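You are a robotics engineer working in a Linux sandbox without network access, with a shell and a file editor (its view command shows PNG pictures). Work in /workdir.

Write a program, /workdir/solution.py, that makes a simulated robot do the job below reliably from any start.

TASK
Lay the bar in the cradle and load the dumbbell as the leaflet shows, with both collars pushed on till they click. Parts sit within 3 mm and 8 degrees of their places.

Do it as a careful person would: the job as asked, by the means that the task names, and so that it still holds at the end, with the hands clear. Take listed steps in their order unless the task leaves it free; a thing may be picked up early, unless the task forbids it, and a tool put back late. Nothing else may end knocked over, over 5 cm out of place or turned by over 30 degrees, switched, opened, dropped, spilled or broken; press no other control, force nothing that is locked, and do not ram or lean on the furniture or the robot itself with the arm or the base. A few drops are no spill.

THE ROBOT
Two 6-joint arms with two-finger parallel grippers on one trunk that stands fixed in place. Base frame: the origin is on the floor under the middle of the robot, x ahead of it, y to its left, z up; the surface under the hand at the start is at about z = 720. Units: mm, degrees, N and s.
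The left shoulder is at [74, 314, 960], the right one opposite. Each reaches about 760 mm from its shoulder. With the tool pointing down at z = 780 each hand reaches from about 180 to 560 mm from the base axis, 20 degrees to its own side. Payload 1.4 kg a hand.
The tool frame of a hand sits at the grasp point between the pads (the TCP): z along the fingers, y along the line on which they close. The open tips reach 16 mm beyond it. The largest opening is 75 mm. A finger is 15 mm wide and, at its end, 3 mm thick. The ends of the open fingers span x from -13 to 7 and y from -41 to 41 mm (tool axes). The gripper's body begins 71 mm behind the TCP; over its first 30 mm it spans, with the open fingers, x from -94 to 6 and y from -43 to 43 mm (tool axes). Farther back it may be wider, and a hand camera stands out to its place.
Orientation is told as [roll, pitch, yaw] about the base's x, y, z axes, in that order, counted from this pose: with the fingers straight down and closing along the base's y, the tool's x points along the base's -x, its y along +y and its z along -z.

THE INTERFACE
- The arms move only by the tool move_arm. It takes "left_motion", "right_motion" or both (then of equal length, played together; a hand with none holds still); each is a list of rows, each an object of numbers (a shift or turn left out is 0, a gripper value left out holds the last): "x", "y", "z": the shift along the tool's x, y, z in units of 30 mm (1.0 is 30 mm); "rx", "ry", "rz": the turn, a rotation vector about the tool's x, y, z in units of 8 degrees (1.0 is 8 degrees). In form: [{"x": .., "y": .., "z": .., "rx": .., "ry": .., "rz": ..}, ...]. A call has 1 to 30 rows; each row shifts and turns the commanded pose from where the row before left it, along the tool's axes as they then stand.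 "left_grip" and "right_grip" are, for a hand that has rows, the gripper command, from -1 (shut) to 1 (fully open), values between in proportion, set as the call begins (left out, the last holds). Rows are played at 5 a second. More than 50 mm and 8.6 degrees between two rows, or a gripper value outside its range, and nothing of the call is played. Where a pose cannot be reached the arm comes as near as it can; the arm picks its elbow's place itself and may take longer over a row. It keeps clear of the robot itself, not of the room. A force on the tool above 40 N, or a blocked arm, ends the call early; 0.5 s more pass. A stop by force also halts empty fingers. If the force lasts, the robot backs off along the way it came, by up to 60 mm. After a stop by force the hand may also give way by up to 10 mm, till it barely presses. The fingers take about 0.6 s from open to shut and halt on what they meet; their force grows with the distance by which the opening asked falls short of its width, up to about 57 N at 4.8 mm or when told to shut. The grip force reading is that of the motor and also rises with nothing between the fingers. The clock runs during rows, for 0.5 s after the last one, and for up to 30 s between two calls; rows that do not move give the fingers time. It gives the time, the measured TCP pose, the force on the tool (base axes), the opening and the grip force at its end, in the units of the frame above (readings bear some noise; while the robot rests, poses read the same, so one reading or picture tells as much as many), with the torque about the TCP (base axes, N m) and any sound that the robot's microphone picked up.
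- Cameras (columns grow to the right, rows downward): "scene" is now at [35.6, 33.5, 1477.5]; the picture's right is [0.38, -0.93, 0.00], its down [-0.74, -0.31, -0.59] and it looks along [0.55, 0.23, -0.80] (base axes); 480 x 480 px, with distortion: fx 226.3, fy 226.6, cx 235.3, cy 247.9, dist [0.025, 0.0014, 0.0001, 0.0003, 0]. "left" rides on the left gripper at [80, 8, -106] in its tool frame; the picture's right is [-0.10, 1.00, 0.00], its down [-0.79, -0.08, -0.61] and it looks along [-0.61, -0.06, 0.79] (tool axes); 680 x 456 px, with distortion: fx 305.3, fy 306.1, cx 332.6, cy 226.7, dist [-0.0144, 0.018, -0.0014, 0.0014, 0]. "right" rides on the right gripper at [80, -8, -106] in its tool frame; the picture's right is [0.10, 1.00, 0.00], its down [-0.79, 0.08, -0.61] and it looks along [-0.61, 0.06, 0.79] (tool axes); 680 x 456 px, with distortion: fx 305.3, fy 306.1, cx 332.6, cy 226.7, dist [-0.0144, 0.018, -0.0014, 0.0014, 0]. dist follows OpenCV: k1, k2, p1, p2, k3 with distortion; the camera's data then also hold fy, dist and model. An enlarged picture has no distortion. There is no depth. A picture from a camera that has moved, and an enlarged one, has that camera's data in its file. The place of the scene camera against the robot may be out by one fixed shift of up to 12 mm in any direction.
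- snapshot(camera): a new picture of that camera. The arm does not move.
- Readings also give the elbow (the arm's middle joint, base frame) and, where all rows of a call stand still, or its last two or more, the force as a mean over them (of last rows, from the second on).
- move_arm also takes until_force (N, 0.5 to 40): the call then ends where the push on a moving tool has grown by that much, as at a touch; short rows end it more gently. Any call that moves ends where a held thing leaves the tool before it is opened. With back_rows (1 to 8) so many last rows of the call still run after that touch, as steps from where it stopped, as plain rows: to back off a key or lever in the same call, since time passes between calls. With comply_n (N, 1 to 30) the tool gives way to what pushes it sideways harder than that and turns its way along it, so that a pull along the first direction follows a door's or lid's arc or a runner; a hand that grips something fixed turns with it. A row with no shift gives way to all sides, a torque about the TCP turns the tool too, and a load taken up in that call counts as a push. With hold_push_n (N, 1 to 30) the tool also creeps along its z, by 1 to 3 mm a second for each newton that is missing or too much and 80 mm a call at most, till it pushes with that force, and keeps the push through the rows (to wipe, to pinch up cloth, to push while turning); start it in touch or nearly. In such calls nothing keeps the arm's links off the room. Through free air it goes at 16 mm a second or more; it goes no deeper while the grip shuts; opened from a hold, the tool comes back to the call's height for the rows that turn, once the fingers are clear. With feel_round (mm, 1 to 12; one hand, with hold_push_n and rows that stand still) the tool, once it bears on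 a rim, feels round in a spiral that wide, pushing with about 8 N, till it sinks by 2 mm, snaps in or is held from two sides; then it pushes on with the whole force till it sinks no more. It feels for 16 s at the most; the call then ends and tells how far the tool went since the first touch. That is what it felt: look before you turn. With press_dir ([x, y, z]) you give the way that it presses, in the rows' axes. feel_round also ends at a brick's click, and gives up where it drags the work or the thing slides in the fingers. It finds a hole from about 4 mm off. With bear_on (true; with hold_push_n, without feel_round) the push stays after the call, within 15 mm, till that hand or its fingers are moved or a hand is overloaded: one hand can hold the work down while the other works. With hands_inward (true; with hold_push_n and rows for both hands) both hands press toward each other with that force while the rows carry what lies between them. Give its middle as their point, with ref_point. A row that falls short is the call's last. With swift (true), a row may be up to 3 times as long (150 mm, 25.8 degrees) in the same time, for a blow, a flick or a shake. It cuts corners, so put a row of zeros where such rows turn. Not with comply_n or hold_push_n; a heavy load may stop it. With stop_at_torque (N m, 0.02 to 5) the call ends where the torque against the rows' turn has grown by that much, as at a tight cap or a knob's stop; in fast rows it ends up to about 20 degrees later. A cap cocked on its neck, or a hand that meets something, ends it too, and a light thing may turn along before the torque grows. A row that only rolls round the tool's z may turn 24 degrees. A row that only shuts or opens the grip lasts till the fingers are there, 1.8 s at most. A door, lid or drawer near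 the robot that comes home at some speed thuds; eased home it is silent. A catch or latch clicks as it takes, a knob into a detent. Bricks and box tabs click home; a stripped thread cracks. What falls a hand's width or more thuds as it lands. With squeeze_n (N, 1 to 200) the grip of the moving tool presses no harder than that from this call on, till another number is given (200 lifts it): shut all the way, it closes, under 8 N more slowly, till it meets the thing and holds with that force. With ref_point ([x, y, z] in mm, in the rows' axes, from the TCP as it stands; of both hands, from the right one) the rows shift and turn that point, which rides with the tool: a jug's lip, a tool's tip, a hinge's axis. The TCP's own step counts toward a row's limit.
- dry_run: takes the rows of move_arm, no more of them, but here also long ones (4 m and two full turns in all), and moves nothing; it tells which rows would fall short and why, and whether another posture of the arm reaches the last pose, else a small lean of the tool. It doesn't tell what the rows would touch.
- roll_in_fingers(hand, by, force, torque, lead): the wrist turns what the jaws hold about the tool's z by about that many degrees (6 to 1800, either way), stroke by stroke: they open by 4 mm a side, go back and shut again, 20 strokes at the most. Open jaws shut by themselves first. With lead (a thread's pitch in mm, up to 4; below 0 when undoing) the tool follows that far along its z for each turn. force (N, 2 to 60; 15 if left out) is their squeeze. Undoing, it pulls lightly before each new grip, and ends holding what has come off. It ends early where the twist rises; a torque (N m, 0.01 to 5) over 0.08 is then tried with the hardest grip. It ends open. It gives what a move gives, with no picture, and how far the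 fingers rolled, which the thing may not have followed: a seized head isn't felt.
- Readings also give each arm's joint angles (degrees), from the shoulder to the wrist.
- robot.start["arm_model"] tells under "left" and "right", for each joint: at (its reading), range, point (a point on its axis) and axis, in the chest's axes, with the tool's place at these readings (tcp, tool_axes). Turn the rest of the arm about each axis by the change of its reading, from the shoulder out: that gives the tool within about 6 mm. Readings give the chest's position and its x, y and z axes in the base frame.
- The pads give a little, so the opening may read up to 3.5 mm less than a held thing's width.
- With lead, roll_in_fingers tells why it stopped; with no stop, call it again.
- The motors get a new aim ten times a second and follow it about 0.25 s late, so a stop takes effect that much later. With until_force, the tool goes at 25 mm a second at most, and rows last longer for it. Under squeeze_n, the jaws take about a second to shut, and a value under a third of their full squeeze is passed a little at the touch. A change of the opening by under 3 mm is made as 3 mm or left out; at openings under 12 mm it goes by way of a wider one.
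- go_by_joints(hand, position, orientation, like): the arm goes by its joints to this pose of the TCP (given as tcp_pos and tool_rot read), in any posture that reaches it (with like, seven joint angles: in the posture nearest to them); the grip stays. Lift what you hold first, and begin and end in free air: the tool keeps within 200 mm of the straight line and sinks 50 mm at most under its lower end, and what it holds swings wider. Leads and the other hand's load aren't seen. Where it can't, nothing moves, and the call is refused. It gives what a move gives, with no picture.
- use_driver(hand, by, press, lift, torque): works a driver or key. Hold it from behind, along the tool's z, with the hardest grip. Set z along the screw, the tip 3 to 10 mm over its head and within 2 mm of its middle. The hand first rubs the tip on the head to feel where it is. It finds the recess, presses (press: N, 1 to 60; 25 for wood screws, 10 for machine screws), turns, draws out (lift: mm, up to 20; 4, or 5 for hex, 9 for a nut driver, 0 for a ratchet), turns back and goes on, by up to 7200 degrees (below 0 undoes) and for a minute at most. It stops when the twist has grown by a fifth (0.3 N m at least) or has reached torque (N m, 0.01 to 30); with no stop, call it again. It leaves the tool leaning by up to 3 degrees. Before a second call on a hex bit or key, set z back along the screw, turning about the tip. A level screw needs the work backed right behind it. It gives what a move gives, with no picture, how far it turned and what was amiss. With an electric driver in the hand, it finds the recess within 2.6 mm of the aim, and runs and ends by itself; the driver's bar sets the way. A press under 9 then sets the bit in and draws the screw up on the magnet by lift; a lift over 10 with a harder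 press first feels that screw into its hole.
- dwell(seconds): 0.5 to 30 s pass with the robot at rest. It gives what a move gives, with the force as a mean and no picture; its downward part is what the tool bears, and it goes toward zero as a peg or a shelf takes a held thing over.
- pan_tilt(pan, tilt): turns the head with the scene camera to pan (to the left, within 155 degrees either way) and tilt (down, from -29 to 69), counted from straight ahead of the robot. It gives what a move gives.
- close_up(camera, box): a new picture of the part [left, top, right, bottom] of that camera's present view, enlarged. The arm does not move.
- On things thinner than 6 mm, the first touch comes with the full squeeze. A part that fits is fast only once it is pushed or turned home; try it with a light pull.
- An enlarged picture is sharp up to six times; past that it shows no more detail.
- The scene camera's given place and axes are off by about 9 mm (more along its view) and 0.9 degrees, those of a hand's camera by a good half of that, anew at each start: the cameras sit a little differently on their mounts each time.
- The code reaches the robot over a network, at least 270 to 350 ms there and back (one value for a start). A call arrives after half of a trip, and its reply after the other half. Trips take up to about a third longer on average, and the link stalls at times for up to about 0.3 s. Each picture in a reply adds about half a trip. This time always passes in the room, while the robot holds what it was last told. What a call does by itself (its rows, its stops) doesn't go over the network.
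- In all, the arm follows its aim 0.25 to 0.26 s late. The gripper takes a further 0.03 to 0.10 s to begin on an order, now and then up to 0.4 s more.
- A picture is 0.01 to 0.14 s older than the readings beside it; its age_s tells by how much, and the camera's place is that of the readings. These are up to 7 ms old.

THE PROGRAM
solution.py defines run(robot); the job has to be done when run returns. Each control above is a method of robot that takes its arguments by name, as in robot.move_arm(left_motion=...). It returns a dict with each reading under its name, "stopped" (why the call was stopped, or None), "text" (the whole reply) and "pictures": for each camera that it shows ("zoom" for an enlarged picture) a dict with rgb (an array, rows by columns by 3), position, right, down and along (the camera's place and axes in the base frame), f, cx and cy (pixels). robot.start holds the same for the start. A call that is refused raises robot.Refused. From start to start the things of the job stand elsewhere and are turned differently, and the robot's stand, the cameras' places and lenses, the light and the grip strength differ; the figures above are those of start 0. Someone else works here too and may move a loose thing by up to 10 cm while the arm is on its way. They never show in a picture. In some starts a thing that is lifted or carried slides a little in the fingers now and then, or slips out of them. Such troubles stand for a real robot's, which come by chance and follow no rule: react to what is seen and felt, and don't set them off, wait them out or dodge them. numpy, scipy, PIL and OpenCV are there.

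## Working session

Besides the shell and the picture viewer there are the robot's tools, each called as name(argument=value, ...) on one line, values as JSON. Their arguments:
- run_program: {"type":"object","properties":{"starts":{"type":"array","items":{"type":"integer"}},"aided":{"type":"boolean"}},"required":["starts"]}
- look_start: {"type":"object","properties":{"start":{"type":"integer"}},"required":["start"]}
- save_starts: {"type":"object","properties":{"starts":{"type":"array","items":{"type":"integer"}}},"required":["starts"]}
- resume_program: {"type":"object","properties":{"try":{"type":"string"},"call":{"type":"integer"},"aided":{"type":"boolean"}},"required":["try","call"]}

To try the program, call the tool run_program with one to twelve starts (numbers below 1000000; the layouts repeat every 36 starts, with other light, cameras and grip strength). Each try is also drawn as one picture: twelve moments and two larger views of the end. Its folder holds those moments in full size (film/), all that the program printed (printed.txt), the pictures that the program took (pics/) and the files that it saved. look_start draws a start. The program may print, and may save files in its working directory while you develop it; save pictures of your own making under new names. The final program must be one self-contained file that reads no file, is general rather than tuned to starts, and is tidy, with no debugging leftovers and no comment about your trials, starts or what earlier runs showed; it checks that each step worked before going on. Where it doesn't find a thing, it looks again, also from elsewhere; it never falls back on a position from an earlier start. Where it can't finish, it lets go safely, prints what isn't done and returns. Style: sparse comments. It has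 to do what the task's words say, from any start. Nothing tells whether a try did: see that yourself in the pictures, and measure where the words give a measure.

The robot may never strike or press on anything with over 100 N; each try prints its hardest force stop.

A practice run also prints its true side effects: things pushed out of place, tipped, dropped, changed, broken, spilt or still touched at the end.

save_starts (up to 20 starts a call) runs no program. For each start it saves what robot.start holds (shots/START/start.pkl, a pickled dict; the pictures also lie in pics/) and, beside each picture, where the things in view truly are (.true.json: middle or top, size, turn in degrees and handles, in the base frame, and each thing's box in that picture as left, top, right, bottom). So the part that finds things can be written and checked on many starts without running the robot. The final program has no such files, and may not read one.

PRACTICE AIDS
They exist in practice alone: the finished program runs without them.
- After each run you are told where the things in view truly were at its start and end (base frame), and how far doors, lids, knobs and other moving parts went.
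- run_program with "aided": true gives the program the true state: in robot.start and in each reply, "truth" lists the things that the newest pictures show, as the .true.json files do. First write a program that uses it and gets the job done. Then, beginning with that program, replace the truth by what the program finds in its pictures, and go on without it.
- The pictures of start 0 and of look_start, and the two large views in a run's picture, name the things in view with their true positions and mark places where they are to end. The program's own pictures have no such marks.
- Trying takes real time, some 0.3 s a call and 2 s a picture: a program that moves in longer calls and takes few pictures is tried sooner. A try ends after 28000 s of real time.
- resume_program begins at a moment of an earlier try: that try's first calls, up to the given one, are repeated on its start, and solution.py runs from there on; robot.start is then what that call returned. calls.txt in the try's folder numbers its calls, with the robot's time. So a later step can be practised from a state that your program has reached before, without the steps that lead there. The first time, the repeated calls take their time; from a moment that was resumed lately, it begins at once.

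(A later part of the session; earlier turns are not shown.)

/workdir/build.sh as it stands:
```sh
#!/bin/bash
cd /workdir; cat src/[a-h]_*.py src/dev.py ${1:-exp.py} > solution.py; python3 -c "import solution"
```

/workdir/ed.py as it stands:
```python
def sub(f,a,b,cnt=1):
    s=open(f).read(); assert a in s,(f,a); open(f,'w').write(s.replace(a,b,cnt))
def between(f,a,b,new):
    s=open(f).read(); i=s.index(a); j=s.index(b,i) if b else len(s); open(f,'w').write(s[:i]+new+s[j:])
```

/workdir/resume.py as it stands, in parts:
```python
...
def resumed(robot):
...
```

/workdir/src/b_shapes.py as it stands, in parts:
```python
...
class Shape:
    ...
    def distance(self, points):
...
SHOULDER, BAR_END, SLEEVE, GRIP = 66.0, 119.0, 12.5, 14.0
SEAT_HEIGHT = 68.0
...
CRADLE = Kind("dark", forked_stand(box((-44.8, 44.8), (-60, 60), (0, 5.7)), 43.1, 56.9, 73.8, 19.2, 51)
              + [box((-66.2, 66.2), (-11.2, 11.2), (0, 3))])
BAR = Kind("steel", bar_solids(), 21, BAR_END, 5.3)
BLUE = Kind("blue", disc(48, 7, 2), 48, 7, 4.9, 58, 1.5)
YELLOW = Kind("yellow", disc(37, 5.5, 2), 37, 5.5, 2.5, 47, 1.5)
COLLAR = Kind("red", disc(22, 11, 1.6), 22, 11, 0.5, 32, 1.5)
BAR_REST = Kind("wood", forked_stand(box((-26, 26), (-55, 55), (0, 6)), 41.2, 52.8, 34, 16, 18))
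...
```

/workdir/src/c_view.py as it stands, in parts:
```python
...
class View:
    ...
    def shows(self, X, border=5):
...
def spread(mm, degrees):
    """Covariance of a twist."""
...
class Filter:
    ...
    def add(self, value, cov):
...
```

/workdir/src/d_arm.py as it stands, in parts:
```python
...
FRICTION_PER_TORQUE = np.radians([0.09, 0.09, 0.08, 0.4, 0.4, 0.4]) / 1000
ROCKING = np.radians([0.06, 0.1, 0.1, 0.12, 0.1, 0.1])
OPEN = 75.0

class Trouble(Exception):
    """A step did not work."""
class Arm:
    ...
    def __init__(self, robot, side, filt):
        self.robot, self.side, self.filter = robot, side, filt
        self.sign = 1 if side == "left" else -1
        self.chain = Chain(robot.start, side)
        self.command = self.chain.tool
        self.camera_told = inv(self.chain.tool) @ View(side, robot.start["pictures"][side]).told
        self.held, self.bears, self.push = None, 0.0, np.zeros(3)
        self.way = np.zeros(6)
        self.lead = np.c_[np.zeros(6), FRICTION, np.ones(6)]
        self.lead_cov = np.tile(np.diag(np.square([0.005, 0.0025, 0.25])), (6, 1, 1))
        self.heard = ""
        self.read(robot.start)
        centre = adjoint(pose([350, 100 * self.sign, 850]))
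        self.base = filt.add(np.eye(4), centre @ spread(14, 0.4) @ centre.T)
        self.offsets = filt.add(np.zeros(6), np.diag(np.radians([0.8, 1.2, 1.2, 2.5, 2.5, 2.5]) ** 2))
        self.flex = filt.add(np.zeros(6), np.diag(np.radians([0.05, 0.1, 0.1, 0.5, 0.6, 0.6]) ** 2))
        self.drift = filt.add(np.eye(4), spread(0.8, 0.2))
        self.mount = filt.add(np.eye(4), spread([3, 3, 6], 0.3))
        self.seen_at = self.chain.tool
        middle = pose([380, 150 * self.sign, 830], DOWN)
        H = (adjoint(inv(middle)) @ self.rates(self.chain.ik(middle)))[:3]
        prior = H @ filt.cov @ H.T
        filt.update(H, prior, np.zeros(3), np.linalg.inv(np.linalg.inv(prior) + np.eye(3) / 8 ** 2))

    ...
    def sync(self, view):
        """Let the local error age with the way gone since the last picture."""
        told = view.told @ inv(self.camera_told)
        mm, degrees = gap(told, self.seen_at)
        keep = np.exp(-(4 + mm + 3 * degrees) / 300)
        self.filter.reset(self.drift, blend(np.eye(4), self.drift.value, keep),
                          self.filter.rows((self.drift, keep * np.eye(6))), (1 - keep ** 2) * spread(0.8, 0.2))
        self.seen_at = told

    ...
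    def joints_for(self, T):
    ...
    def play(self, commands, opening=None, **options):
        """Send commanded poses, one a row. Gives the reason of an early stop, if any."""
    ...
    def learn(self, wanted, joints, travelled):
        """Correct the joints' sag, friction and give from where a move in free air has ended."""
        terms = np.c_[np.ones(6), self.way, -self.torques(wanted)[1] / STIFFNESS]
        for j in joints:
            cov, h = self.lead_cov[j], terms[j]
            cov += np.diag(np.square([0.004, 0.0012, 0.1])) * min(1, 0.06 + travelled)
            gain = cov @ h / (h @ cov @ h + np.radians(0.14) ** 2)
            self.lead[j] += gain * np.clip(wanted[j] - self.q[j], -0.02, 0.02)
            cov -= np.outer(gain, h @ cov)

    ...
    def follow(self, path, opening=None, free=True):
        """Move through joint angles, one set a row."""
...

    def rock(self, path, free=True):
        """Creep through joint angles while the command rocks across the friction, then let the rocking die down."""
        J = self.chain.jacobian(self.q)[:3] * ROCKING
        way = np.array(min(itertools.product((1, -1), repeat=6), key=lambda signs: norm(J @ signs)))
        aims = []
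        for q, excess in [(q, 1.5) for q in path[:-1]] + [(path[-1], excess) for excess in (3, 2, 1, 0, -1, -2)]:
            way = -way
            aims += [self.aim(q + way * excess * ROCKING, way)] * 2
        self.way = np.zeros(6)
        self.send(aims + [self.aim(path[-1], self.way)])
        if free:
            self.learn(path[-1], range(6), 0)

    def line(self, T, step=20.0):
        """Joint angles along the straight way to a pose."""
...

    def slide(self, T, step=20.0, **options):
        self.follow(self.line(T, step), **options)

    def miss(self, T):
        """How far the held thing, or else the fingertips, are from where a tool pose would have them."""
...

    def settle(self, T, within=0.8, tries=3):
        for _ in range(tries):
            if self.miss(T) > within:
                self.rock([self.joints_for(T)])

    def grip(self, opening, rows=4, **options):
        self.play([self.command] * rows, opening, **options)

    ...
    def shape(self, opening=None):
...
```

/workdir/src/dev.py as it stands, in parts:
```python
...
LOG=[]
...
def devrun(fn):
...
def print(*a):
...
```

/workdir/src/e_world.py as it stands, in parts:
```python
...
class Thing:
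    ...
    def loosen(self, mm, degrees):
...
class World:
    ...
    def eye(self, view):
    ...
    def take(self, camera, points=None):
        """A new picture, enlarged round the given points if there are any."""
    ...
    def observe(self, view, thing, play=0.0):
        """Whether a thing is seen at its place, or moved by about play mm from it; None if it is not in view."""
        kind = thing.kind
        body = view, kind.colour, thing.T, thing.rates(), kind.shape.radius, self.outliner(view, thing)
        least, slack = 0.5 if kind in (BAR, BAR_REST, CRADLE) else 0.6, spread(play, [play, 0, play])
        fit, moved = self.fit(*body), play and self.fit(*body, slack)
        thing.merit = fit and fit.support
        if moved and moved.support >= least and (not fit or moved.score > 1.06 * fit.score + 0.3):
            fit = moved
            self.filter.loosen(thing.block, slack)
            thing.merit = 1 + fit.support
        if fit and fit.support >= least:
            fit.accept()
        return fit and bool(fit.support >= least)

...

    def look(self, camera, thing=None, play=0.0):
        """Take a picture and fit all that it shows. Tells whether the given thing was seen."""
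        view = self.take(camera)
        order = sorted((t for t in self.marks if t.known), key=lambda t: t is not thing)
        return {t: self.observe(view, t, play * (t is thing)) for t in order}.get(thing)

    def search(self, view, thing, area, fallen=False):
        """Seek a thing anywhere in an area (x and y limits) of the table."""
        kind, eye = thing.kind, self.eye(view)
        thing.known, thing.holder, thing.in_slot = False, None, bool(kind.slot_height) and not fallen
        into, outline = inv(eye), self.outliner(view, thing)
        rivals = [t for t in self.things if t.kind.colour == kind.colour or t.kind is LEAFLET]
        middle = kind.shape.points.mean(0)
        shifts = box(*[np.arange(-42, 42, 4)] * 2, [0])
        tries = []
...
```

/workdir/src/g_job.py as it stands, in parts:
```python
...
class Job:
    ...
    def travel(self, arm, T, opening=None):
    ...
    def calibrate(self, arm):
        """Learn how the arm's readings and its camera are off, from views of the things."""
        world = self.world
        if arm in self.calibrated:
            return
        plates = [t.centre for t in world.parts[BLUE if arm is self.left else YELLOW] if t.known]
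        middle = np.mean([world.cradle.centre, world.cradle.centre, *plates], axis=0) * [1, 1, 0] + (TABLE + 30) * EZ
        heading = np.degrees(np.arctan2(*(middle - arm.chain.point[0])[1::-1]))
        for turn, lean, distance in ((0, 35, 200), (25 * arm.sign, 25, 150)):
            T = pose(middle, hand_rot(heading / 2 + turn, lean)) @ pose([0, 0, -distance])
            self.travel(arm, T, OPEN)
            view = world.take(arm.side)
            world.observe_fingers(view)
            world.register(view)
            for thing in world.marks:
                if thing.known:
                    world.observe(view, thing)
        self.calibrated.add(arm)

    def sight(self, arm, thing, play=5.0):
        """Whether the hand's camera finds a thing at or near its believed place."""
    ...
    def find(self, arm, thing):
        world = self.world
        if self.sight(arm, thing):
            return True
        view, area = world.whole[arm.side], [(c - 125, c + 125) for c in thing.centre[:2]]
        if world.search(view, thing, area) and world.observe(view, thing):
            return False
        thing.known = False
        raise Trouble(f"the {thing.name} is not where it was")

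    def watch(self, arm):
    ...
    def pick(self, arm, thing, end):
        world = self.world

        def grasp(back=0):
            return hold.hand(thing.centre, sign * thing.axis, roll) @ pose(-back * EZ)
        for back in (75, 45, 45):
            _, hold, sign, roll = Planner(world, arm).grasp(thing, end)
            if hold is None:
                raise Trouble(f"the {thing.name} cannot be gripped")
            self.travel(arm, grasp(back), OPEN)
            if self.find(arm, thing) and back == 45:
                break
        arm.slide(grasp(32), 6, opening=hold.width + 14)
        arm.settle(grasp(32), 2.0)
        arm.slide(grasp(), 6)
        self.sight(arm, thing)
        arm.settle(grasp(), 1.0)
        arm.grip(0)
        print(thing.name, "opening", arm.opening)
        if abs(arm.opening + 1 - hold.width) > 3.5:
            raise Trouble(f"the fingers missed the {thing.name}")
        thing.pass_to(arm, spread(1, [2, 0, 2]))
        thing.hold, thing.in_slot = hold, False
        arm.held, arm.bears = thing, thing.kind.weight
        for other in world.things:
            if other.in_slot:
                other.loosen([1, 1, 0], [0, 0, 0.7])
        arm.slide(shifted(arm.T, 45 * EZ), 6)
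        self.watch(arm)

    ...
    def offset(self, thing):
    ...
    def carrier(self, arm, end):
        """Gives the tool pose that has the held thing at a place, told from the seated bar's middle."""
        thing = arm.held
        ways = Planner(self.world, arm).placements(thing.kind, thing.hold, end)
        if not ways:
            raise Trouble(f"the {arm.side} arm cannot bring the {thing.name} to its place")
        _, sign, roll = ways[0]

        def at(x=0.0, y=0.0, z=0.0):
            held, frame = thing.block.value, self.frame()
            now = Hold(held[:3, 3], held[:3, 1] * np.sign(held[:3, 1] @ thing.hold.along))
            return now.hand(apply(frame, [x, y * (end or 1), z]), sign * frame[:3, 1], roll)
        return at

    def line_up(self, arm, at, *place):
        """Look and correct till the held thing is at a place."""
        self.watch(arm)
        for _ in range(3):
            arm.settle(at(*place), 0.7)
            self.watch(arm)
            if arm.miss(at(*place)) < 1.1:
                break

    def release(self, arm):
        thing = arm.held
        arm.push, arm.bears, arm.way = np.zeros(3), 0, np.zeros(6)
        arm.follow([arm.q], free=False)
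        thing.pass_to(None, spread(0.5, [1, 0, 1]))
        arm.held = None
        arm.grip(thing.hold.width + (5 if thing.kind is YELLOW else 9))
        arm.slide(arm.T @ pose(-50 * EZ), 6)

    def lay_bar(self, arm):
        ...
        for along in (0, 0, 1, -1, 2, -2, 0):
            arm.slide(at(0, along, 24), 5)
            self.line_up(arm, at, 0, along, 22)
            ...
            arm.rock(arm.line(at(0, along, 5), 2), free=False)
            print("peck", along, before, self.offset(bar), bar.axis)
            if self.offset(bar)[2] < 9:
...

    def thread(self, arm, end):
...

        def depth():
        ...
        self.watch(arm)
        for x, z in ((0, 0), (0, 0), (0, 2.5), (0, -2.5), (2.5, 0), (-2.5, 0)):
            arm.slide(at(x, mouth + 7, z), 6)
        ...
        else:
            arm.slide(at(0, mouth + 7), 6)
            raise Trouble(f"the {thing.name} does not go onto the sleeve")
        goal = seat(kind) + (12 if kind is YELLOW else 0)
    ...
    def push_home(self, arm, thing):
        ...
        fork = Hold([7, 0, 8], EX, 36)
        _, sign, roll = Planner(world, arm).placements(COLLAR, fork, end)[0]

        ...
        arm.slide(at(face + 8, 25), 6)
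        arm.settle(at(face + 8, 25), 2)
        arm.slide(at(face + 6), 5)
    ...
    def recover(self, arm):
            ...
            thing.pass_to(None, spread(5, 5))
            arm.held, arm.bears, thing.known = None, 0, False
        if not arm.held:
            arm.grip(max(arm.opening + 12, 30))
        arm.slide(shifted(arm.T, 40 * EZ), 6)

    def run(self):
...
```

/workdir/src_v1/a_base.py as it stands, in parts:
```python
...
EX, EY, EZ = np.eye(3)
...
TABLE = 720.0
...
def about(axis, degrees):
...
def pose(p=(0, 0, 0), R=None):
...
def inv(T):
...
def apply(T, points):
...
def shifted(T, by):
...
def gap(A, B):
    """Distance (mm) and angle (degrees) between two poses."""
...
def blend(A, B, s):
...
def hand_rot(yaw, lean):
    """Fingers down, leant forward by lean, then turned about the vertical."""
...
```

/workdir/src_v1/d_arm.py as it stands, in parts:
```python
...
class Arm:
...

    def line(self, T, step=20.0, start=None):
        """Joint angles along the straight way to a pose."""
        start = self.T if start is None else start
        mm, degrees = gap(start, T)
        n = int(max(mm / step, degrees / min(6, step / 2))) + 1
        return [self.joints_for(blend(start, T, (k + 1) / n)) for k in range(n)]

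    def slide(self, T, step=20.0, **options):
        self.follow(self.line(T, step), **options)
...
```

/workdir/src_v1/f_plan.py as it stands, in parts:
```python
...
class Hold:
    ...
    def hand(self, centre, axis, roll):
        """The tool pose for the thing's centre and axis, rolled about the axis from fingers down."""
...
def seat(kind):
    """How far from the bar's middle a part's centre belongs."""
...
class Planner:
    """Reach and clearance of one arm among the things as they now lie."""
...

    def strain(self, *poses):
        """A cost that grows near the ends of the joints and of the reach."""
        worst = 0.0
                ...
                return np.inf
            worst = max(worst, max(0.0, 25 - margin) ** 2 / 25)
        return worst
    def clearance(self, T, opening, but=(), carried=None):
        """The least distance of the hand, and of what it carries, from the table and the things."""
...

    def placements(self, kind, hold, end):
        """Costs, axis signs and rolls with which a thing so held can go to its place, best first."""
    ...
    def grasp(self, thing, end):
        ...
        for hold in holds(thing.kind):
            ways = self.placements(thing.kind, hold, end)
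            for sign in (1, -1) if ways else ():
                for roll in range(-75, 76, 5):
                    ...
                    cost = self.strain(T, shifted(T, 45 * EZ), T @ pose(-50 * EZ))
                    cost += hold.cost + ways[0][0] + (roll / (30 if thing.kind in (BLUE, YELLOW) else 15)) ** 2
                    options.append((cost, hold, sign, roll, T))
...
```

```bash
cd /workdir && cat runs/020_start4/out.txt | sed 's/  */ /g; s/\.0,/,/g'
```

```text
3 start 205.5 [ 0.5 -130. 3.1] [-1, -34.8, -1.9] [12.9, -5.6, -6.4] [([619, 190, 788.0], -90, 34), ([460, 435, 778.0], 8, 90), ([618, 61, 788.0], -1, 90), ([435, -606, 736.0], -2, 0)] None []
5 feel 221.0 [ -7.3 -123.7 1.9] [-10.8, -35.5, -2.6] [0.6, -0.1, -1.1] [([619, 191, 788.0], -90, 34), ([460, 435, 778.0], 8, 90), ([610, 64, 790.0], -18, 82), ([435, -606, 736.0], -2, 0)] stopped in row 5 (left hand): it sank and bears again, or is held from two sides; the commanded pose is now the measured one ["left joints allow a turn about the tool's z of: [130, -100.0]", 'the left tool went since the first touch: [-0.9, 5.2, 1.7]', 'stopped in row 5 (left hand): it sank and bears again, or is held from two sides; the commanded pose is now the measured one']
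7 feel 233.3 [ -30.6 -120.5 -3.9] [-18.3, -29.5, -7.5] [-0.5, -0.6, -0.7] [([619, 191, 788.0], -90, 34), ([460, 435, 778.0], 8, 90), ([586, 68, 784.0], -39, 75), ([435, -606, 736.0], -2, 0)] stopped in row 5 (left hand): it sank and bears again, or is held from two sides; the commanded pose is now the measured one ["left joints allow a turn about the tool's z of: [130, -110.0]", 'the left tool went since the first touch: [-3.3, 8.9, 11.7]', 'stopped in row 5 (left hand): it sank and bears again, or is held from two sides; the commanded pose is now the measured one']
9 push6 239.7 [ -41.3 -116.7 -14.1] [-21.4, -28.6, -9.7] [7.4, -8.2, -3.0] [([619, 191, 788.0], -90, 34), ([460, 435, 778.0], 8, 90), ([574, 69, 774.0], -47, 72), ([435, -606, 736.0], -2, 0)] None ["left joints allow a turn about the tool's z of: [120, -110.0]"]
11 push12 246.2 [-51.6 -67.2 -20.3] [-22.8, -25.7, -8.2] [7.8, -6.7, -2.4] [([620, 191, 788.0], -90, 32), ([460, 435, 778.0], 8, 90), ([563, 118, 767.0], -51, 70), ([435, -606, 736.0], -2, 0)] None ["left joints allow a turn about the tool's z of: [120, -120.0]"]
13 push20 252.6 [-56.2 12.2 -15.6] [-24.6, -25, -6.2] [3.3, -5.5, -3.9] [([620, 191, 788.0], -90, 34), ([460, 435, 778.0], 8, 90), ([560, 197, 772.0], -53, 68), ([435, -606, 736.0], -2, 0)] None ["left joints allow a turn about the tool's z of: [110, -130.0]"]
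15 push28 259.0 [-64.4 56.2 -1.2] [-28.1, -26.5, -9.4] [-11.2, -11.9, -1.9] [([620, 191, 788.0], -90, 34), ([460, 435, 778.0], 8, 90), ([551, 238, 788.0], -60, 65), ([435, -606, 736.0], -2, 0)] None ["left joints allow a turn about the tool's z of: [100, -140.0]"]
17 zero 261.5 [-64.6 56.2 -1. ] [-28.2, -26.5, -9.4] [-11.9, -12.6, -2.1] [([620, 191, 788.0], -90, 34), ([460, 435, 778.0], 8, 90), ([551, 238, 788.0], -60, 65), ([435, -606, 736.0], -2, 0)] None ["left joints allow a turn about the tool's z of: [100, -140.0]"]
```

```bash
cd /workdir && cat > exp3.py <<'EOF'
def main(robot):
    job=resumed(robot); arm=job.left; th=arm.held; w=job.world
    at=job.carrier(arm,-1); T0=at(0,150,30)
    def err(T): return np.r_[np.degrees(arm.q-arm.joints_for(T))[1:4],((arm.T-T)@th.block.value)[:3,3]]
    def rep(tag,E): E=np.array(E); print(tag,'mean',str(E.mean(0)),'std',str(E.std(0,ddof=1)))
    for lean in (0,18):
        c=apply(T0,th.block.value[:3,3]); T=pose(c,about(EY,-lean))@pose(-c)@T0
        arm.slide(T,5); print(np.degrees(arm.q))
        F=[]
        for k in range(10):
            arm.play([shifted(arm.command,np.random.normal(size=3)*(0.0 if k<4 else 0.2))]*2); F.append((round(LOG[-1][2]['left_force'][0]),float(np.degrees(arm.q[2]).round(1))))
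        print(F)
        for tag,d,st in (('down',[0,0,20],4),('y',[0,-20,0],4),('x',[-20,0,0],4),('-x',[20,0,0],4)):
            E=[]
            for k in range(8):
                arm.slide(shifted(T,d),10); arm.slide(T,st); E.append(err(T))
            rep(tag,E[1:])
        E=[]
        for k in range(10): arm.slide(T); E.append(err(T))
        rep('small',E); print(np.array(E)[:,5])
run=devrun(main)
EOF
python3 resume.py 15 4 74 exp3.py
```

```text
(no output)
```

resume_program(try="015_start4", call=74)

```text
start 4: the program ran to its end; ended at 563 s after 170 calls; force stops 0; side effects: db large1 is still touched; db large1 does not stay where it was left; picture: runs/021_start4/film.png
truly, at the start (base frame, mm): dumbbell bar middle [534.0, 206.0, 741.0], turned 103.0 degrees; blue weight plate middle [460.0, 435.0, 778.0], turned 8.0 degrees; yellow weight plate middle [520.0, 7.0, 767.0], turned -168.0 degrees; blue weight plate middle [468.0, 376.0, 778.0], turned 8.0 degrees; yellow weight plate middle [532.0, -52.0, 767.0], turned -168.0 degrees; red collar middle [453.0, 495.0, 752.0], turned 8.0 degrees; red collar middle [539.0, -111.0, 752.0], turned 12.0 degrees; plate rest middle [529.0, -52.0, 732.0], turned -78.0 degrees; plate rest middle [464.0, 436.0, 735.0], turned -82.0 degrees; orange wound rope middle [551.0, -250.0, 736.0], turned -92.0 degrees; white rope tray middle [474.0, -395.0, 745.0], turned -90.0 degrees; bar rest middle [450.0, 190.0, 737.0], turned -90.0 degrees
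truly, at the end (base frame, mm): dumbbell bar middle [619.0, 190.0, 788.0], turned -90.0 degrees; yellow weight plate middle [520.0, 7.0, 767.0], turned -168.0 degrees; blue weight plate middle [618.0, 41.0, 815.0], turned 0.0 degrees; yellow weight plate middle [532.0, -52.0, 767.0], turned -168.0 degrees; red collar middle [539.0, -111.0, 752.0], turned 12.0 degrees; plate rest middle [529.0, -52.0, 732.0], turned -78.0 degrees; bar rest middle [450.0, 190.0, 737.0], turned -90.0 degrees; orange wound rope middle [551.0, -250.0, 736.0], turned -92.0 degrees; leaflet middle [823.0, 307.0, 853.0], turned -101.0 degrees; blue wound rope middle [435.0, -606.0, 736.0], turned -2.0 degrees; white rope tray middle [474.0, -395.0, 745.0], turned -90.0 degrees; leaflet middle [918.0, -260.0, 853.0], turned -90.0 degrees
```

```bash
cd /workdir && cat runs/021_start4/out.txt | sed 's/  */ /g; s/\.0,/,/g'
```

```text
1 [ 27.9 59.6 49.4 38.7 103.7 21.9]
11 [(-14, 49.3), (-13, 49.3), (-13, 49.3), (-13, 49.2), (-12, 49.2), (-11, 49.2), (-11, 49.1), (-10, 49.1), (-11, 49.1), (-15, 49.0)]
27 down mean [ 0.15 0.07 -0.15 -0.46 -0.66 -1.69] std [0.43 1.07 0.72 0.67 1.45 2.96]
43 y mean [ 0.04 -0.24 0.13 0.23 -0.32 0.81] std [0.31 0.55 0.37 1.14 0.62 2.07]
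59 x mean [ 0.11 -0.06 0.14 -0.6 0.43 -1.1 ] std [0.29 0.72 0.49 0.46 0.84 1.13]
75 -x mean [ 0.11 0.03 0.1 -0.91 0.33 -1.58] std [0.49 0.37 0.36 1.89 0.51 3.98]
85 small mean [-0.04 -0.05 0.11 -0.11 0.4 0.55] std [0.38 0.73 0.45 0.88 1.92 2.6 ]
85 [ 1. 3.3 -0.2 1.7 -1.6 5.3 0.5 -4. 0.7 -1.2]
86 [ 31. 47.1 84.6 -1.1 112.5 17.9]
96 [(10, 84.6), (9, 84.6), (9, 84.7), (9, 84.7), (10, 84.7), (10, 84.7), (9, 84.8), (8, 84.8), (7, 84.8), (9, 84.8)]
112 down mean [ 0.03 0.04 -0.08 -0.28 -0.21 -0.35] std [0.09 0.28 0.4 0.68 1.68 0.75]
128 y mean [ 0.06 -0.03 -0.08 0.32 0.11 -0.23] std [0.12 0.25 0.23 0.66 0.7 0.52]
144 x mean [-0.03 0.12 -0.04 -0.49 0.26 -0.34] std [0.14 0.15 0.15 0.69 0.54 0.53]
160 -x mean [-0.04 0.1 -0.06 -0.25 0.39 -0.1 ] std [0.19 0.21 0.29 0.46 0.61 1.1 ]
170 small mean [-0.01 0.03 -0.11 0.22 0.1 0.3 ] std [0.11 0.3 0.29 1.04 1.42 1.82]
170 [ 1. 0.4 -1.6 -0. 2.3 -1.6 -1.2 3.6 1.7 -1.6]
```

```bash
cd /workdir && python3 - <<'EOF'
from ed import *
f='src/d_arm.py'
sub(f,'ROCKING = np.radians([0.06, 0.1, 0.1, 0.12, 0.1, 0.1])\n','DRIFT = spread(1.6, 0.4)\n')
sub(f,'self.drift = filt.add(np.eye(4), spread(0.8, 0.2))','self.drift = filt.add(np.eye(4), DRIFT)')
sub(f,'(1 - keep ** 2) * spread(0.8, 0.2)','(1 - keep ** 2) * DRIFT')
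sub(f,'np.exp(-(4 + mm + 3 * degrees) / 300)','np.exp(-(25 + mm + 3 * degrees) / 300)')
between(f,'    def rock(','    def slide(','''    def line(self, T, step=20.0, start=None):
        """Joint angles along the straight way to a pose."""
        start = self.T if start is None else start
        mm, degrees = gap(start, T)
        n = int(max(mm / step, degrees / min(6, step / 2))) + 1
        return [self.joints_for(blend(start, T, (k + 1) / n)) for k in range(n)]

''')
between(f,'    def settle(','    def grip(','''    def settle(self, T, start, within, tries=3):
        """Run up to a pose from start till the hand stops close to it: in small steps the joints would stick."""
        for _ in range(tries):
            if self.miss(T) > within:
                self.follow(self.line(start, 6) + [self.joints_for(start)] * 2 + self.line(T, 4, start))

''')
sub(f,'np.radians(0.14) ** 2)','np.radians(0.2) ** 2)')
f='src/e_world.py'
between(f,'    def look(','    def search(','''    def look(self, camera, thing=None, play=0.0):
        """Take a picture and fit all that it shows. Tells whether the given thing was seen."""
        view = self.take(camera)
        if self.observe(view, self.cradle) is False:
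            self.filter.loosen(self.arms[camera].drift, 6 * DRIFT)
            self.observe(view, self.cradle)
        order = sorted((t for t in self.marks[1:] if t.known), key=lambda t: t is not thing)
        return {t: self.observe(view, t, play * (t is thing)) for t in order}.get(thing)

''')
sub(f,'0.5 if kind in (BAR, BAR_REST, CRADLE) else 0.6','0.65')
f='src/f_plan.py'
sub(f,'''            worst = max(worst, max(0.0, 25 - margin) ** 2 / 25)''','''            stretch = max(0.0, 85 - np.degrees(q[2]))
            worst = max(worst, max(0.0, 25 - margin) ** 2 / 25 + care * (stretch / 15) ** 2)''')
sub(f,'def strain(self, *poses):','def strain(self, *poses, care=0.2):')
sub(f,'"""A cost that grows near the ends of the joints and of the reach."""','"""A cost that grows near the joints\' ends and with a stretched elbow, which makes the hand unsteady."""')
between(f,'    def placements(','    def grasp(','''    def placement(self, kind, hold, end, check=False):
        """The best cost, axis sign and roll with which a thing so held can go to its place."""
        cradle = self.world.cradle.T
        middle, axis = apply(cradle, SEAT_HEIGHT * EZ), cradle[:3, 1]
        if kind is BAR:
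            centres = [middle, middle + 30 * EZ]
            fingers = apply(inv(cradle) @ hold.hand(middle, axis, 0), self.arm.shape(hold.width).few)
            if CRADLE.shape.distance(fingers).min() < 3:
                return np.inf, 0, 0
        else:
            centres = [middle + axis * end * y for y in (seat(kind) - 3, BAR_END + kind.half + 15)]
        options = []
        for sign in (-end,) if kind is COLLAR else (1, -1):
            for roll in range(-60, 61, 5):
                poses = [hold.hand(centre, sign * axis, roll) for centre in centres]
                cost = self.strain(*poses, care=1) + ((-sign * roll - 25) / 20) ** 2
                if cost < np.inf and apply(poses[0], self.arm.shape(hold.width).few)[:, 2].min() > TABLE + 45:
                    options.append((cost, sign, roll, poses))
        best, mounted = (np.inf, 0, 0), [t for t in self.world.things if t.end is not None]
        for cost, sign, roll, poses in sorted(options, key=lambda o: o[0]):
            if cost >= best[0]:
                break
            if check:
                cost += max(0.0, 8 - min(self.clearance(T, hold.width + 6, mounted) for T in poses)) ** 2 / 8
            best = min(best, (cost, sign, roll))
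        return best

''')
sub(f,'''            ways = self.placements(thing.kind, hold, end)
            for sign in (1, -1) if ways else ():''','''            placing = self.placement(thing.kind, hold, end)[0]
            for sign in (1, -1) if placing < np.inf else ():''')
sub(f,'ways[0][0]','placing')
f='src/g_job.py'
between(f,'        ways = Planner(self.world, arm).placements','        def at(x','''        cost, sign, roll = Planner(self.world, arm).placement(thing.kind, thing.hold, end, check=True)
        if cost == np.inf:
            raise Trouble(f"the {arm.side} arm cannot bring the {thing.name} to its place")
        print("lean", -sign * roll, round(cost, 1))

''')
sub(f,'Planner(world, arm).placements(COLLAR, fork, end)[0]','Planner(world, arm).placement(COLLAR, fork, end, check=True)')
sub(f,'''        for turn, lean, distance in ((0, 35, 200), (25 * arm.sign, 25, 150)):
            T = pose(middle, hand_rot(heading / 2 + turn, lean)) @ pose([0, 0, -distance])
            self.travel(arm, T, OPEN)''','''        for turn, distance in ((0, 200), (25 * arm.sign, 150)):
            poses = [pose(middle, hand_rot(heading / 2 + turn, lean)) @ pose(-distance * EZ) for lean in range(30, 66, 5)]
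            self.travel(arm, min(poses, key=Planner(world, arm).strain), OPEN)''')
sub(f,'''        arm.slide(grasp(32), 6, opening=hold.width + 14)
        arm.settle(grasp(32), 2.0)
        arm.slide(grasp(), 6)
        self.sight(arm, thing)
        arm.settle(grasp(), 1.0)
''','''        arm.slide(grasp(30), 4, opening=hold.width + 14)
        arm.settle(grasp(30), grasp(48), 3)
        arm.slide(grasp(), 5)
        self.sight(arm, thing)
        arm.settle(grasp(), grasp(16), 1.6)
''')
sub(f,'for back in (75, 45, 45):','for back in (80, 50, 50):')
sub(f,'back == 45','back == 50')
between(f,'    def line_up(','    def release(','''    def line_up(self, arm, at, place, run_up, within):
        """Look and correct till the held thing is at a place."""
        for _ in range(3):
            arm.settle(at(*place), at(*np.add(place, run_up)), within)
            self.watch(arm)
            if arm.miss(at(*place)) < 1.3 * within:
                break

''')
sub(f,'(5 if thing.kind is YELLOW else 9)','(6 if thing.kind in (BLUE, YELLOW) else 12)')
between(f,'            arm.slide(at(0, along, 24), 5)','            print("peck"','''            self.line_up(arm, at, (0, along, 22), (0, 0, 18), 1.1)
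            before = self.offset(bar)
            arm.slide(at(0, along, 4), 3, free=False)
''')
between(f,'        for x, z in ((0, 0), (0, 0)','        else:\n            arm.slide(at(0, mouth + 7), 6)','''        arm.slide(at(0, mouth + 8), 6)
        planner = Planner(world, arm)
        run_up = max(((0, 18, 0), (0, 12, 12), (0, 4, 18)), key=lambda r: min(
            8, planner.clearance(at(0, mouth + 3 + r[1], r[2]), arm.opening, [world.bar], thing)))
        for attempt in range(8):
            if attempt % 2:
                turns = np.linspace(0, 6 * np.pi, 26)
                spiral = (2 + turns / 3) * [np.sin(turns), np.cos(turns)]
                path = [arm.joints_for(at(x, mouth - 14, z)) for x, z in [*spiral.T, (0, 0)]]
            else:
                self.line_up(arm, at, (0, mouth + 3, 0), run_up, 1.4)
                path = arm.line(at(0, mouth - 14), 3)
            before = self.offset(thing)
            arm.follow(path, free=False)
            felt = self.offset(thing)
            self.watch(arm)
            print(thing.name, before, felt, self.offset(thing), mouth - 14)
            if depth() < mouth - 7:
                break
''')
sub(f,'arm.settle(at(face + 8, 25), 2)','arm.settle(at(face + 8, 25), at(face + 8, 43), 2.5)')
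sub(f,'''        if world.search(view, thing, area) and world.observe(view, thing):
            return False''','''        if any(world.search(view, thing, area, fallen) and world.observe(view, thing) for fallen in (False, True)):
            print("found", thing.name, self.offset(thing), thing.axis)
            return False''')
sub(f,'''            arm.held, arm.bears, thing.known = None, 0, False''','''            arm.held, arm.bears = None, 0''')
sub(f,'''        arm.slide(shifted(arm.T, 40 * EZ), 6)
''','''        arm.slide(shifted(arm.T, 40 * EZ), 6, opening=None if arm.held else OPEN)
        if thing and not arm.held:
            try:
                self.find(arm, thing)
            except Trouble as trouble:
                print(trouble)
''')
EOF
./build.sh && cat > o.sh <<'EOF'
#!/bin/bash
n=$(printf %03d $1); shift
for s in "$@"; do echo == $s; cat /workdir/runs/${n}_start$s/out.txt | sed 's/  */ /g; s/\[ /[/g; s/ \]/]/g; s/ plate//; s/ False//; s/; the commanded pose is now the measured one//' | grep -v opening; done
EOF
chmod +x o.sh
```

```text
Traceback (most recent call last):
  File "<string>", line 1, in <module>
    import solution
  File "/workdir/solution.py", line 1498, in <module>
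    _hook()
    ~~~~~^^
  File "/workdir/solution.py", line 1492, in _hook
    rock=Arm.rock
         ^^^^^^^^
AttributeError: type object 'Arm' has no attribute 'rock'
chmod: cannot access 'o.sh': No such file or directory
```

run_program(starts=[11,4,7], aided=true)

```text
start 11: the program crashed; ended at 0 s after 0 calls; force stops 0; side effects: none; picture: runs/022_start11/film.png
truly, at the start (base frame, mm): dumbbell bar middle [373.0, 143.0, 741.0], turned -85.0 degrees; blue weight plate middle [437.0, 362.0, 778.0], turned -6.0 degrees; yellow weight plate middle [299.0, -49.0, 767.0], turned 177.0 degrees; blue weight plate middle [430.0, 303.0, 778.0], turned -6.0 degrees; yellow weight plate middle [296.0, -109.0, 767.0], turned 177.0 degrees; red collar middle [445.0, 422.0, 752.0], turned -6.0 degrees; red collar middle [287.0, -169.0, 752.0], turned -3.0 degrees; plate rest middle [293.0, -109.0, 732.0], turned -93.0 degrees; plate rest middle [441.0, 362.0, 735.0], turned -96.0 degrees; orange wound rope middle [401.0, -350.0, 736.0], turned -92.0 degrees; bar rest middle [300.0, 90.0, 737.0], turned -90.0 degrees; white rope tray middle [324.0, -495.0, 745.0], turned -90.0 degrees
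truly, at the end (base frame, mm): dumbbell bar middle [373.0, 143.0, 741.0], turned -85.0 degrees; blue weight plate middle [437.0, 362.0, 778.0], turned -6.0 degrees; yellow weight plate middle [299.0, -49.0, 767.0], turned 177.0 degrees; blue weight plate middle [430.0, 303.0, 778.0], turned -6.0 degrees; yellow weight plate middle [296.0, -109.0, 767.0], turned 177.0 degrees; red collar middle [445.0, 422.0, 752.0], turned -6.0 degrees; red collar middle [287.0, -169.0, 752.0], turned -3.0 degrees; plate rest middle [293.0, -109.0, 732.0], turned -93.0 degrees; plate rest middle [441.0, 362.0, 735.0], turned -96.0 degrees; orange wound rope middle [401.0, -350.0, 736.0], turned -92.0 degrees; bar rest middle [300.0, 90.0, 737.0], turned -90.0 degrees; white rope tray middle [324.0, -495.0, 745.0], turned -90.0 degrees
Traceback (most recent call last):
  File "solution.py", line 1498, in <module>
    _hook()
    ~~~~~^^
  File "solution.py", line 1492, in _hook
    rock=Arm.rock
         ^^^^^^^^
AttributeError: type object 'Arm' has no attribute 'rock'

start 4: the program crashed; ended at 0 s after 0 calls; force stops 0; side effects: none; picture: runs/022_start4/film.png
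truly, at the start (base frame, mm): dumbbell bar middle [534.0, 206.0, 741.0], turned 103.0 degrees; blue weight plate middle [460.0, 435.0, 778.0], turned 8.0 degrees; yellow weight plate middle [520.0, 7.0, 767.0], turned -168.0 degrees; blue weight plate middle [468.0, 376.0, 778.0], turned 8.0 degrees; yellow weight plate middle [532.0, -52.0, 767.0], turned -168.0 degrees; red collar middle [453.0, 495.0, 752.0], turned 8.0 degrees; red collar middle [539.0, -111.0, 752.0], turned 12.0 degrees; plate rest middle [529.0, -52.0, 732.0], turned -78.0 degrees; plate rest middle [464.0, 436.0, 735.0], turned -82.0 degrees; orange wound rope middle [551.0, -250.0, 736.0], turned -92.0 degrees; white rope tray middle [474.0, -395.0, 745.0], turned -90.0 degrees; bar rest middle [450.0, 190.0, 737.0], turned -90.0 degrees
truly, at the end (base frame, mm): dumbbell bar middle [534.0, 206.0, 741.0], turned 103.0 degrees; blue weight plate middle [460.0, 435.0, 778.0], turned 8.0 degrees; yellow weight plate middle [520.0, 7.0, 767.0], turned -168.0 degrees; blue weight plate middle [468.0, 376.0, 778.0], turned 8.0 degrees; yellow weight plate middle [532.0, -52.0, 767.0], turned -168.0 degrees; red collar middle [453.0, 495.0, 752.0], turned 8.0 degrees; red collar middle [539.0, -111.0, 752.0], turned 12.0 degrees; plate rest middle [529.0, -52.0, 732.0], turned -78.0 degrees; plate rest middle [464.0, 436.0, 735.0], turned -82.0 degrees; orange wound rope middle [551.0, -250.0, 736.0], turned -92.0 degrees; white rope tray middle [474.0, -395.0, 745.0], turned -90.0 degrees; bar rest middle [450.0, 190.0, 737.0], turned -90.0 degrees
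Traceback (most recent call last):
  File "solution.py", line 1498, in <module>
    _hook()
    ~~~~~^^
  File "solution.py", line 1492, in _hook
    rock=Arm.rock
         ^^^^^^^^
AttributeError: type object 'Arm' has no attribute 'rock'

start 7: the program crashed; ended at 0 s after 0 calls; force stops 0; side effects: none; picture: runs/022_start7/film.png
truly, at the start (base frame, mm): dumbbell bar middle [416.0, 212.0, 741.0], turned -142.0 degrees; blue weight plate middle [290.0, 409.0, 778.0], turned -7.0 degrees; yellow weight plate middle [290.0, -84.0, 767.0], turned -141.0 degrees; blue weight plate middle [282.0, 349.0, 778.0], turned -7.0 degrees; yellow weight plate middle [328.0, -130.0, 767.0], turned -141.0 degrees; red collar middle [299.0, 468.0, 752.0], turned -7.0 degrees; red collar middle [361.0, -180.0, 752.0], turned 39.0 degrees; plate rest middle [325.0, -132.0, 732.0], turned -51.0 degrees; plate rest middle [294.0, 408.0, 735.0], turned -97.0 degrees; orange wound rope middle [401.0, -300.0, 736.0], turned -92.0 degrees; bar rest middle [300.0, 140.0, 737.0], turned -90.0 degrees; white rope tray middle [324.0, -445.0, 745.0], turned -90.0 degrees; white rope tray middle [520.0, -445.0, 745.0], turned -90.0 degrees
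truly, at the end (base frame, mm): dumbbell bar middle [416.0, 212.0, 741.0], turned -142.0 degrees; blue weight plate middle [290.0, 409.0, 778.0], turned -7.0 degrees; yellow weight plate middle [290.0, -84.0, 767.0], turned -141.0 degrees; blue weight plate middle [282.0, 349.0, 778.0], turned -7.0 degrees; yellow weight plate middle [328.0, -130.0, 767.0], turned -141.0 degrees; red collar middle [299.0, 468.0, 752.0], turned -7.0 degrees; red collar middle [361.0, -180.0, 752.0], turned 39.0 degrees; plate rest middle [325.0, -132.0, 732.0], turned -51.0 degrees; plate rest middle [294.0, 408.0, 735.0], turned -97.0 degrees; orange wound rope middle [401.0, -300.0, 736.0], turned -92.0 degrees; bar rest middle [300.0, 140.0, 737.0], turned -90.0 degrees; white rope tray middle [324.0, -445.0, 745.0], turned -90.0 degrees; white rope tray middle [520.0, -445.0, 745.0], turned -90.0 degrees
Traceback (most recent call last):
  File "solution.py", line 1498, in <module>
    _hook()
    ~~~~~^^
  File "solution.py", line 1492, in _hook
    rock=Arm.rock
         ^^^^^^^^
AttributeError: type object 'Arm' has no attribute 'rock'
```

```bash
cd /workdir && ./o.sh 22 11 4 7
```

```text
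bash: ./o.sh: No such file or directory
```

```bash
cd /workdir && ls && cat build.sh && wc -l src/* && cat src/dev.py
```

```text
build.sh
ed.py
exp.py
exp1.py
exp2.py
exp3.py
fing.py
fr.py
geo.py
ld.py
mont.py
ortho0.py
pics
replay.py
resume.py
rp.py
runs
shots
show.py
solution.py
src
src_v1
start0
t1.py
t10.py
t11.py
t12.py
t13.py
t14.py
t15.py
t16.py
t17.py
t2.py
t3.py
t4.py
t5.py
t6.py
t7.py
t8.py
t9.py
tab.py
tmp
#!/bin/bash
cd /workdir; cat src/[a-h]_*.py src/dev.py ${1:-exp.py} > solution.py; python3 -c "import solution"
  151 src/a_base.py
  129 src/b_shapes.py
  241 src/c_view.py
  210 src/d_arm.py
   75 src/dev.py
  271 src/e_world.py
   23 src/exp_arm.py
  156 src/f_plan.py
  289 src/g_job.py
 1545 total
import pickle, time, traceback
np.set_printoptions(precision=2,suppress=True,linewidth=170)
LOG=[]
class Rec:
    def __init__(s, robot):
        s._r=robot; s.start=robot.start; s.Refused=robot.Refused; s.n=0; s.truth=robot.start.get('truth')
        LOG.append(('start',{},s._strip(robot.start)))
    def _strip(s,r):
        d={k:v for k,v in r.items() if k not in('pictures',)}
        d['pictures']={c:{k:v for k,v in p.items() if k!='rgb'} for c,p in r.get('pictures',{}).items()}
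        return d
    def __getattr__(s,name):
        f=getattr(s._r,name)
        def g(**kw):
            r=f(**kw); s.n+=1
            if r.get('truth'): s.truth=r['truth']
            LOG.append((name,kw,s._strip(r)))
            return r
        return g
def note(tag,**kw): LOG.append(('note',tag,kw))
def devrun(fn):
    def run(robot):
        try: fn(Rec(robot))
        except Exception as e: print(repr(e),[(f.name,f.lineno) for f in traceback.extract_tb(e.__traceback__)][2:])
        finally: pickle.dump(LOG,open('log.pkl','wb'))
    return run
def _overlay(w,view):
    im=view.rgb.clip(0,255).astype(np.uint8)[...,::-1].copy(); eye=w.eye(view)
    for t in w.things:
        M=inv(eye)@t.T; p,_=w.outliner(view,t)(M)
        for u,v in view.project(apply(M,p))[::2]+0.5: im[int(v),int(u)]=(0,255,0)
    return im
def _hook():
    look=World.look; follow=Arm.follow; observe=World.observe; take=World.take
    def _take(w,camera,points=None):
        w._view=take(w,camera,points); return w._view
    def _look(w,camera,*a,**k):
        r=look(w,camera,*a,**k)
        cv2.imwrite('ov_%03d.jpg'%w.robot.n,_overlay(w,w._view),[1,92])
        note('look',n=w.robot.n,camera=camera,things=[(t.name,t.T.copy(),getattr(t,'merit',None)) for t in w.marks],truth=w.robot.truth,arm={s:a.T for s,a in w.arms.items()})
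        return r
    def _follow(a,path,*x,**k):
        try: return follow(a,path,*x,**k)
        finally: note('follow',n=a.robot.n,side=a.side,want=path[-1],got=a.q.copy(),wantT=a.pose_at(path[-1]),gotT=a.T,way=a.way.copy(),lead=a.lead.copy(),rows=len(path),held=a.held and a.held.name)
    rock=Arm.rock
    def _rock(a,path,*x,**k):
        try: return rock(a,path,*x,**k)
        finally: note('follow',n=a.robot.n,side=a.side,want=path[-1],got=a.q.copy(),wantT=a.pose_at(path[-1]),gotT=a.T,way=a.way.copy(),lead=a.lead.copy(),rows=-len(path),held=a.held and a.held.name)
    Arm.rock=_rock
    World.look=_look; Arm.follow=_follow; World.take=_take
_hook()
_OUT=None
def print(*a):
    global _OUT
    _OUT=_OUT or open('out.txt','w')
    _OUT.write('%d '%sum(e[0]!='note' for e in LOG[1:])+' '.join(str(x.round(1) if isinstance(x,np.ndarray) and abs(x).max()>1.01 else x) for x in a)+'\n'); _OUT.flush()
def dump_state(w):
    ts=w.marks+[w.leaflet]
    return pickle.dumps(dict(values=[b.value for b in w.filter.blocks],cov=w.filter.cov.astype(np.float64),table=w.table,
      things=[dict({k:v for k,v in vars(t).items() if k not in('filter','kind','block','holder','hold')},holder=t.holder and t.holder.side,hold=t.hold and vars(t.hold)) for t in ts],
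      arms={s:dict({k:v for k,v in vars(a).items() if isinstance(v,(np.ndarray,float,int,bool))},held=a.held and ts.index(a.held)) for s,a in w.arms.items()}))
def load_state(w,st):
    st=pickle.loads(st); ts=w.marks+[w.leaflet]
    for b,v in zip(w.filter.blocks,st['values']): b.value=v
    w.filter.cov=st['cov']; w.table=st['table']
    for t,d in zip(ts,st['things']):
        vars(t).update(d); t.holder=w.arms.get(d['holder']); t.hold=d['hold'] and Hold(**d['hold'])
    for s,d in st['arms'].items():
        vars(w.arms[s]).update(d); w.arms[s].held=d['held'] and ts[d['held']]
def _hook2():
    take=World.take
    def _take(w,camera,points=None):
        note('state',n=w.robot.n+1,state=dump_state(w)); return take(w,camera,points)
    World.take=_take
_hook2()
```

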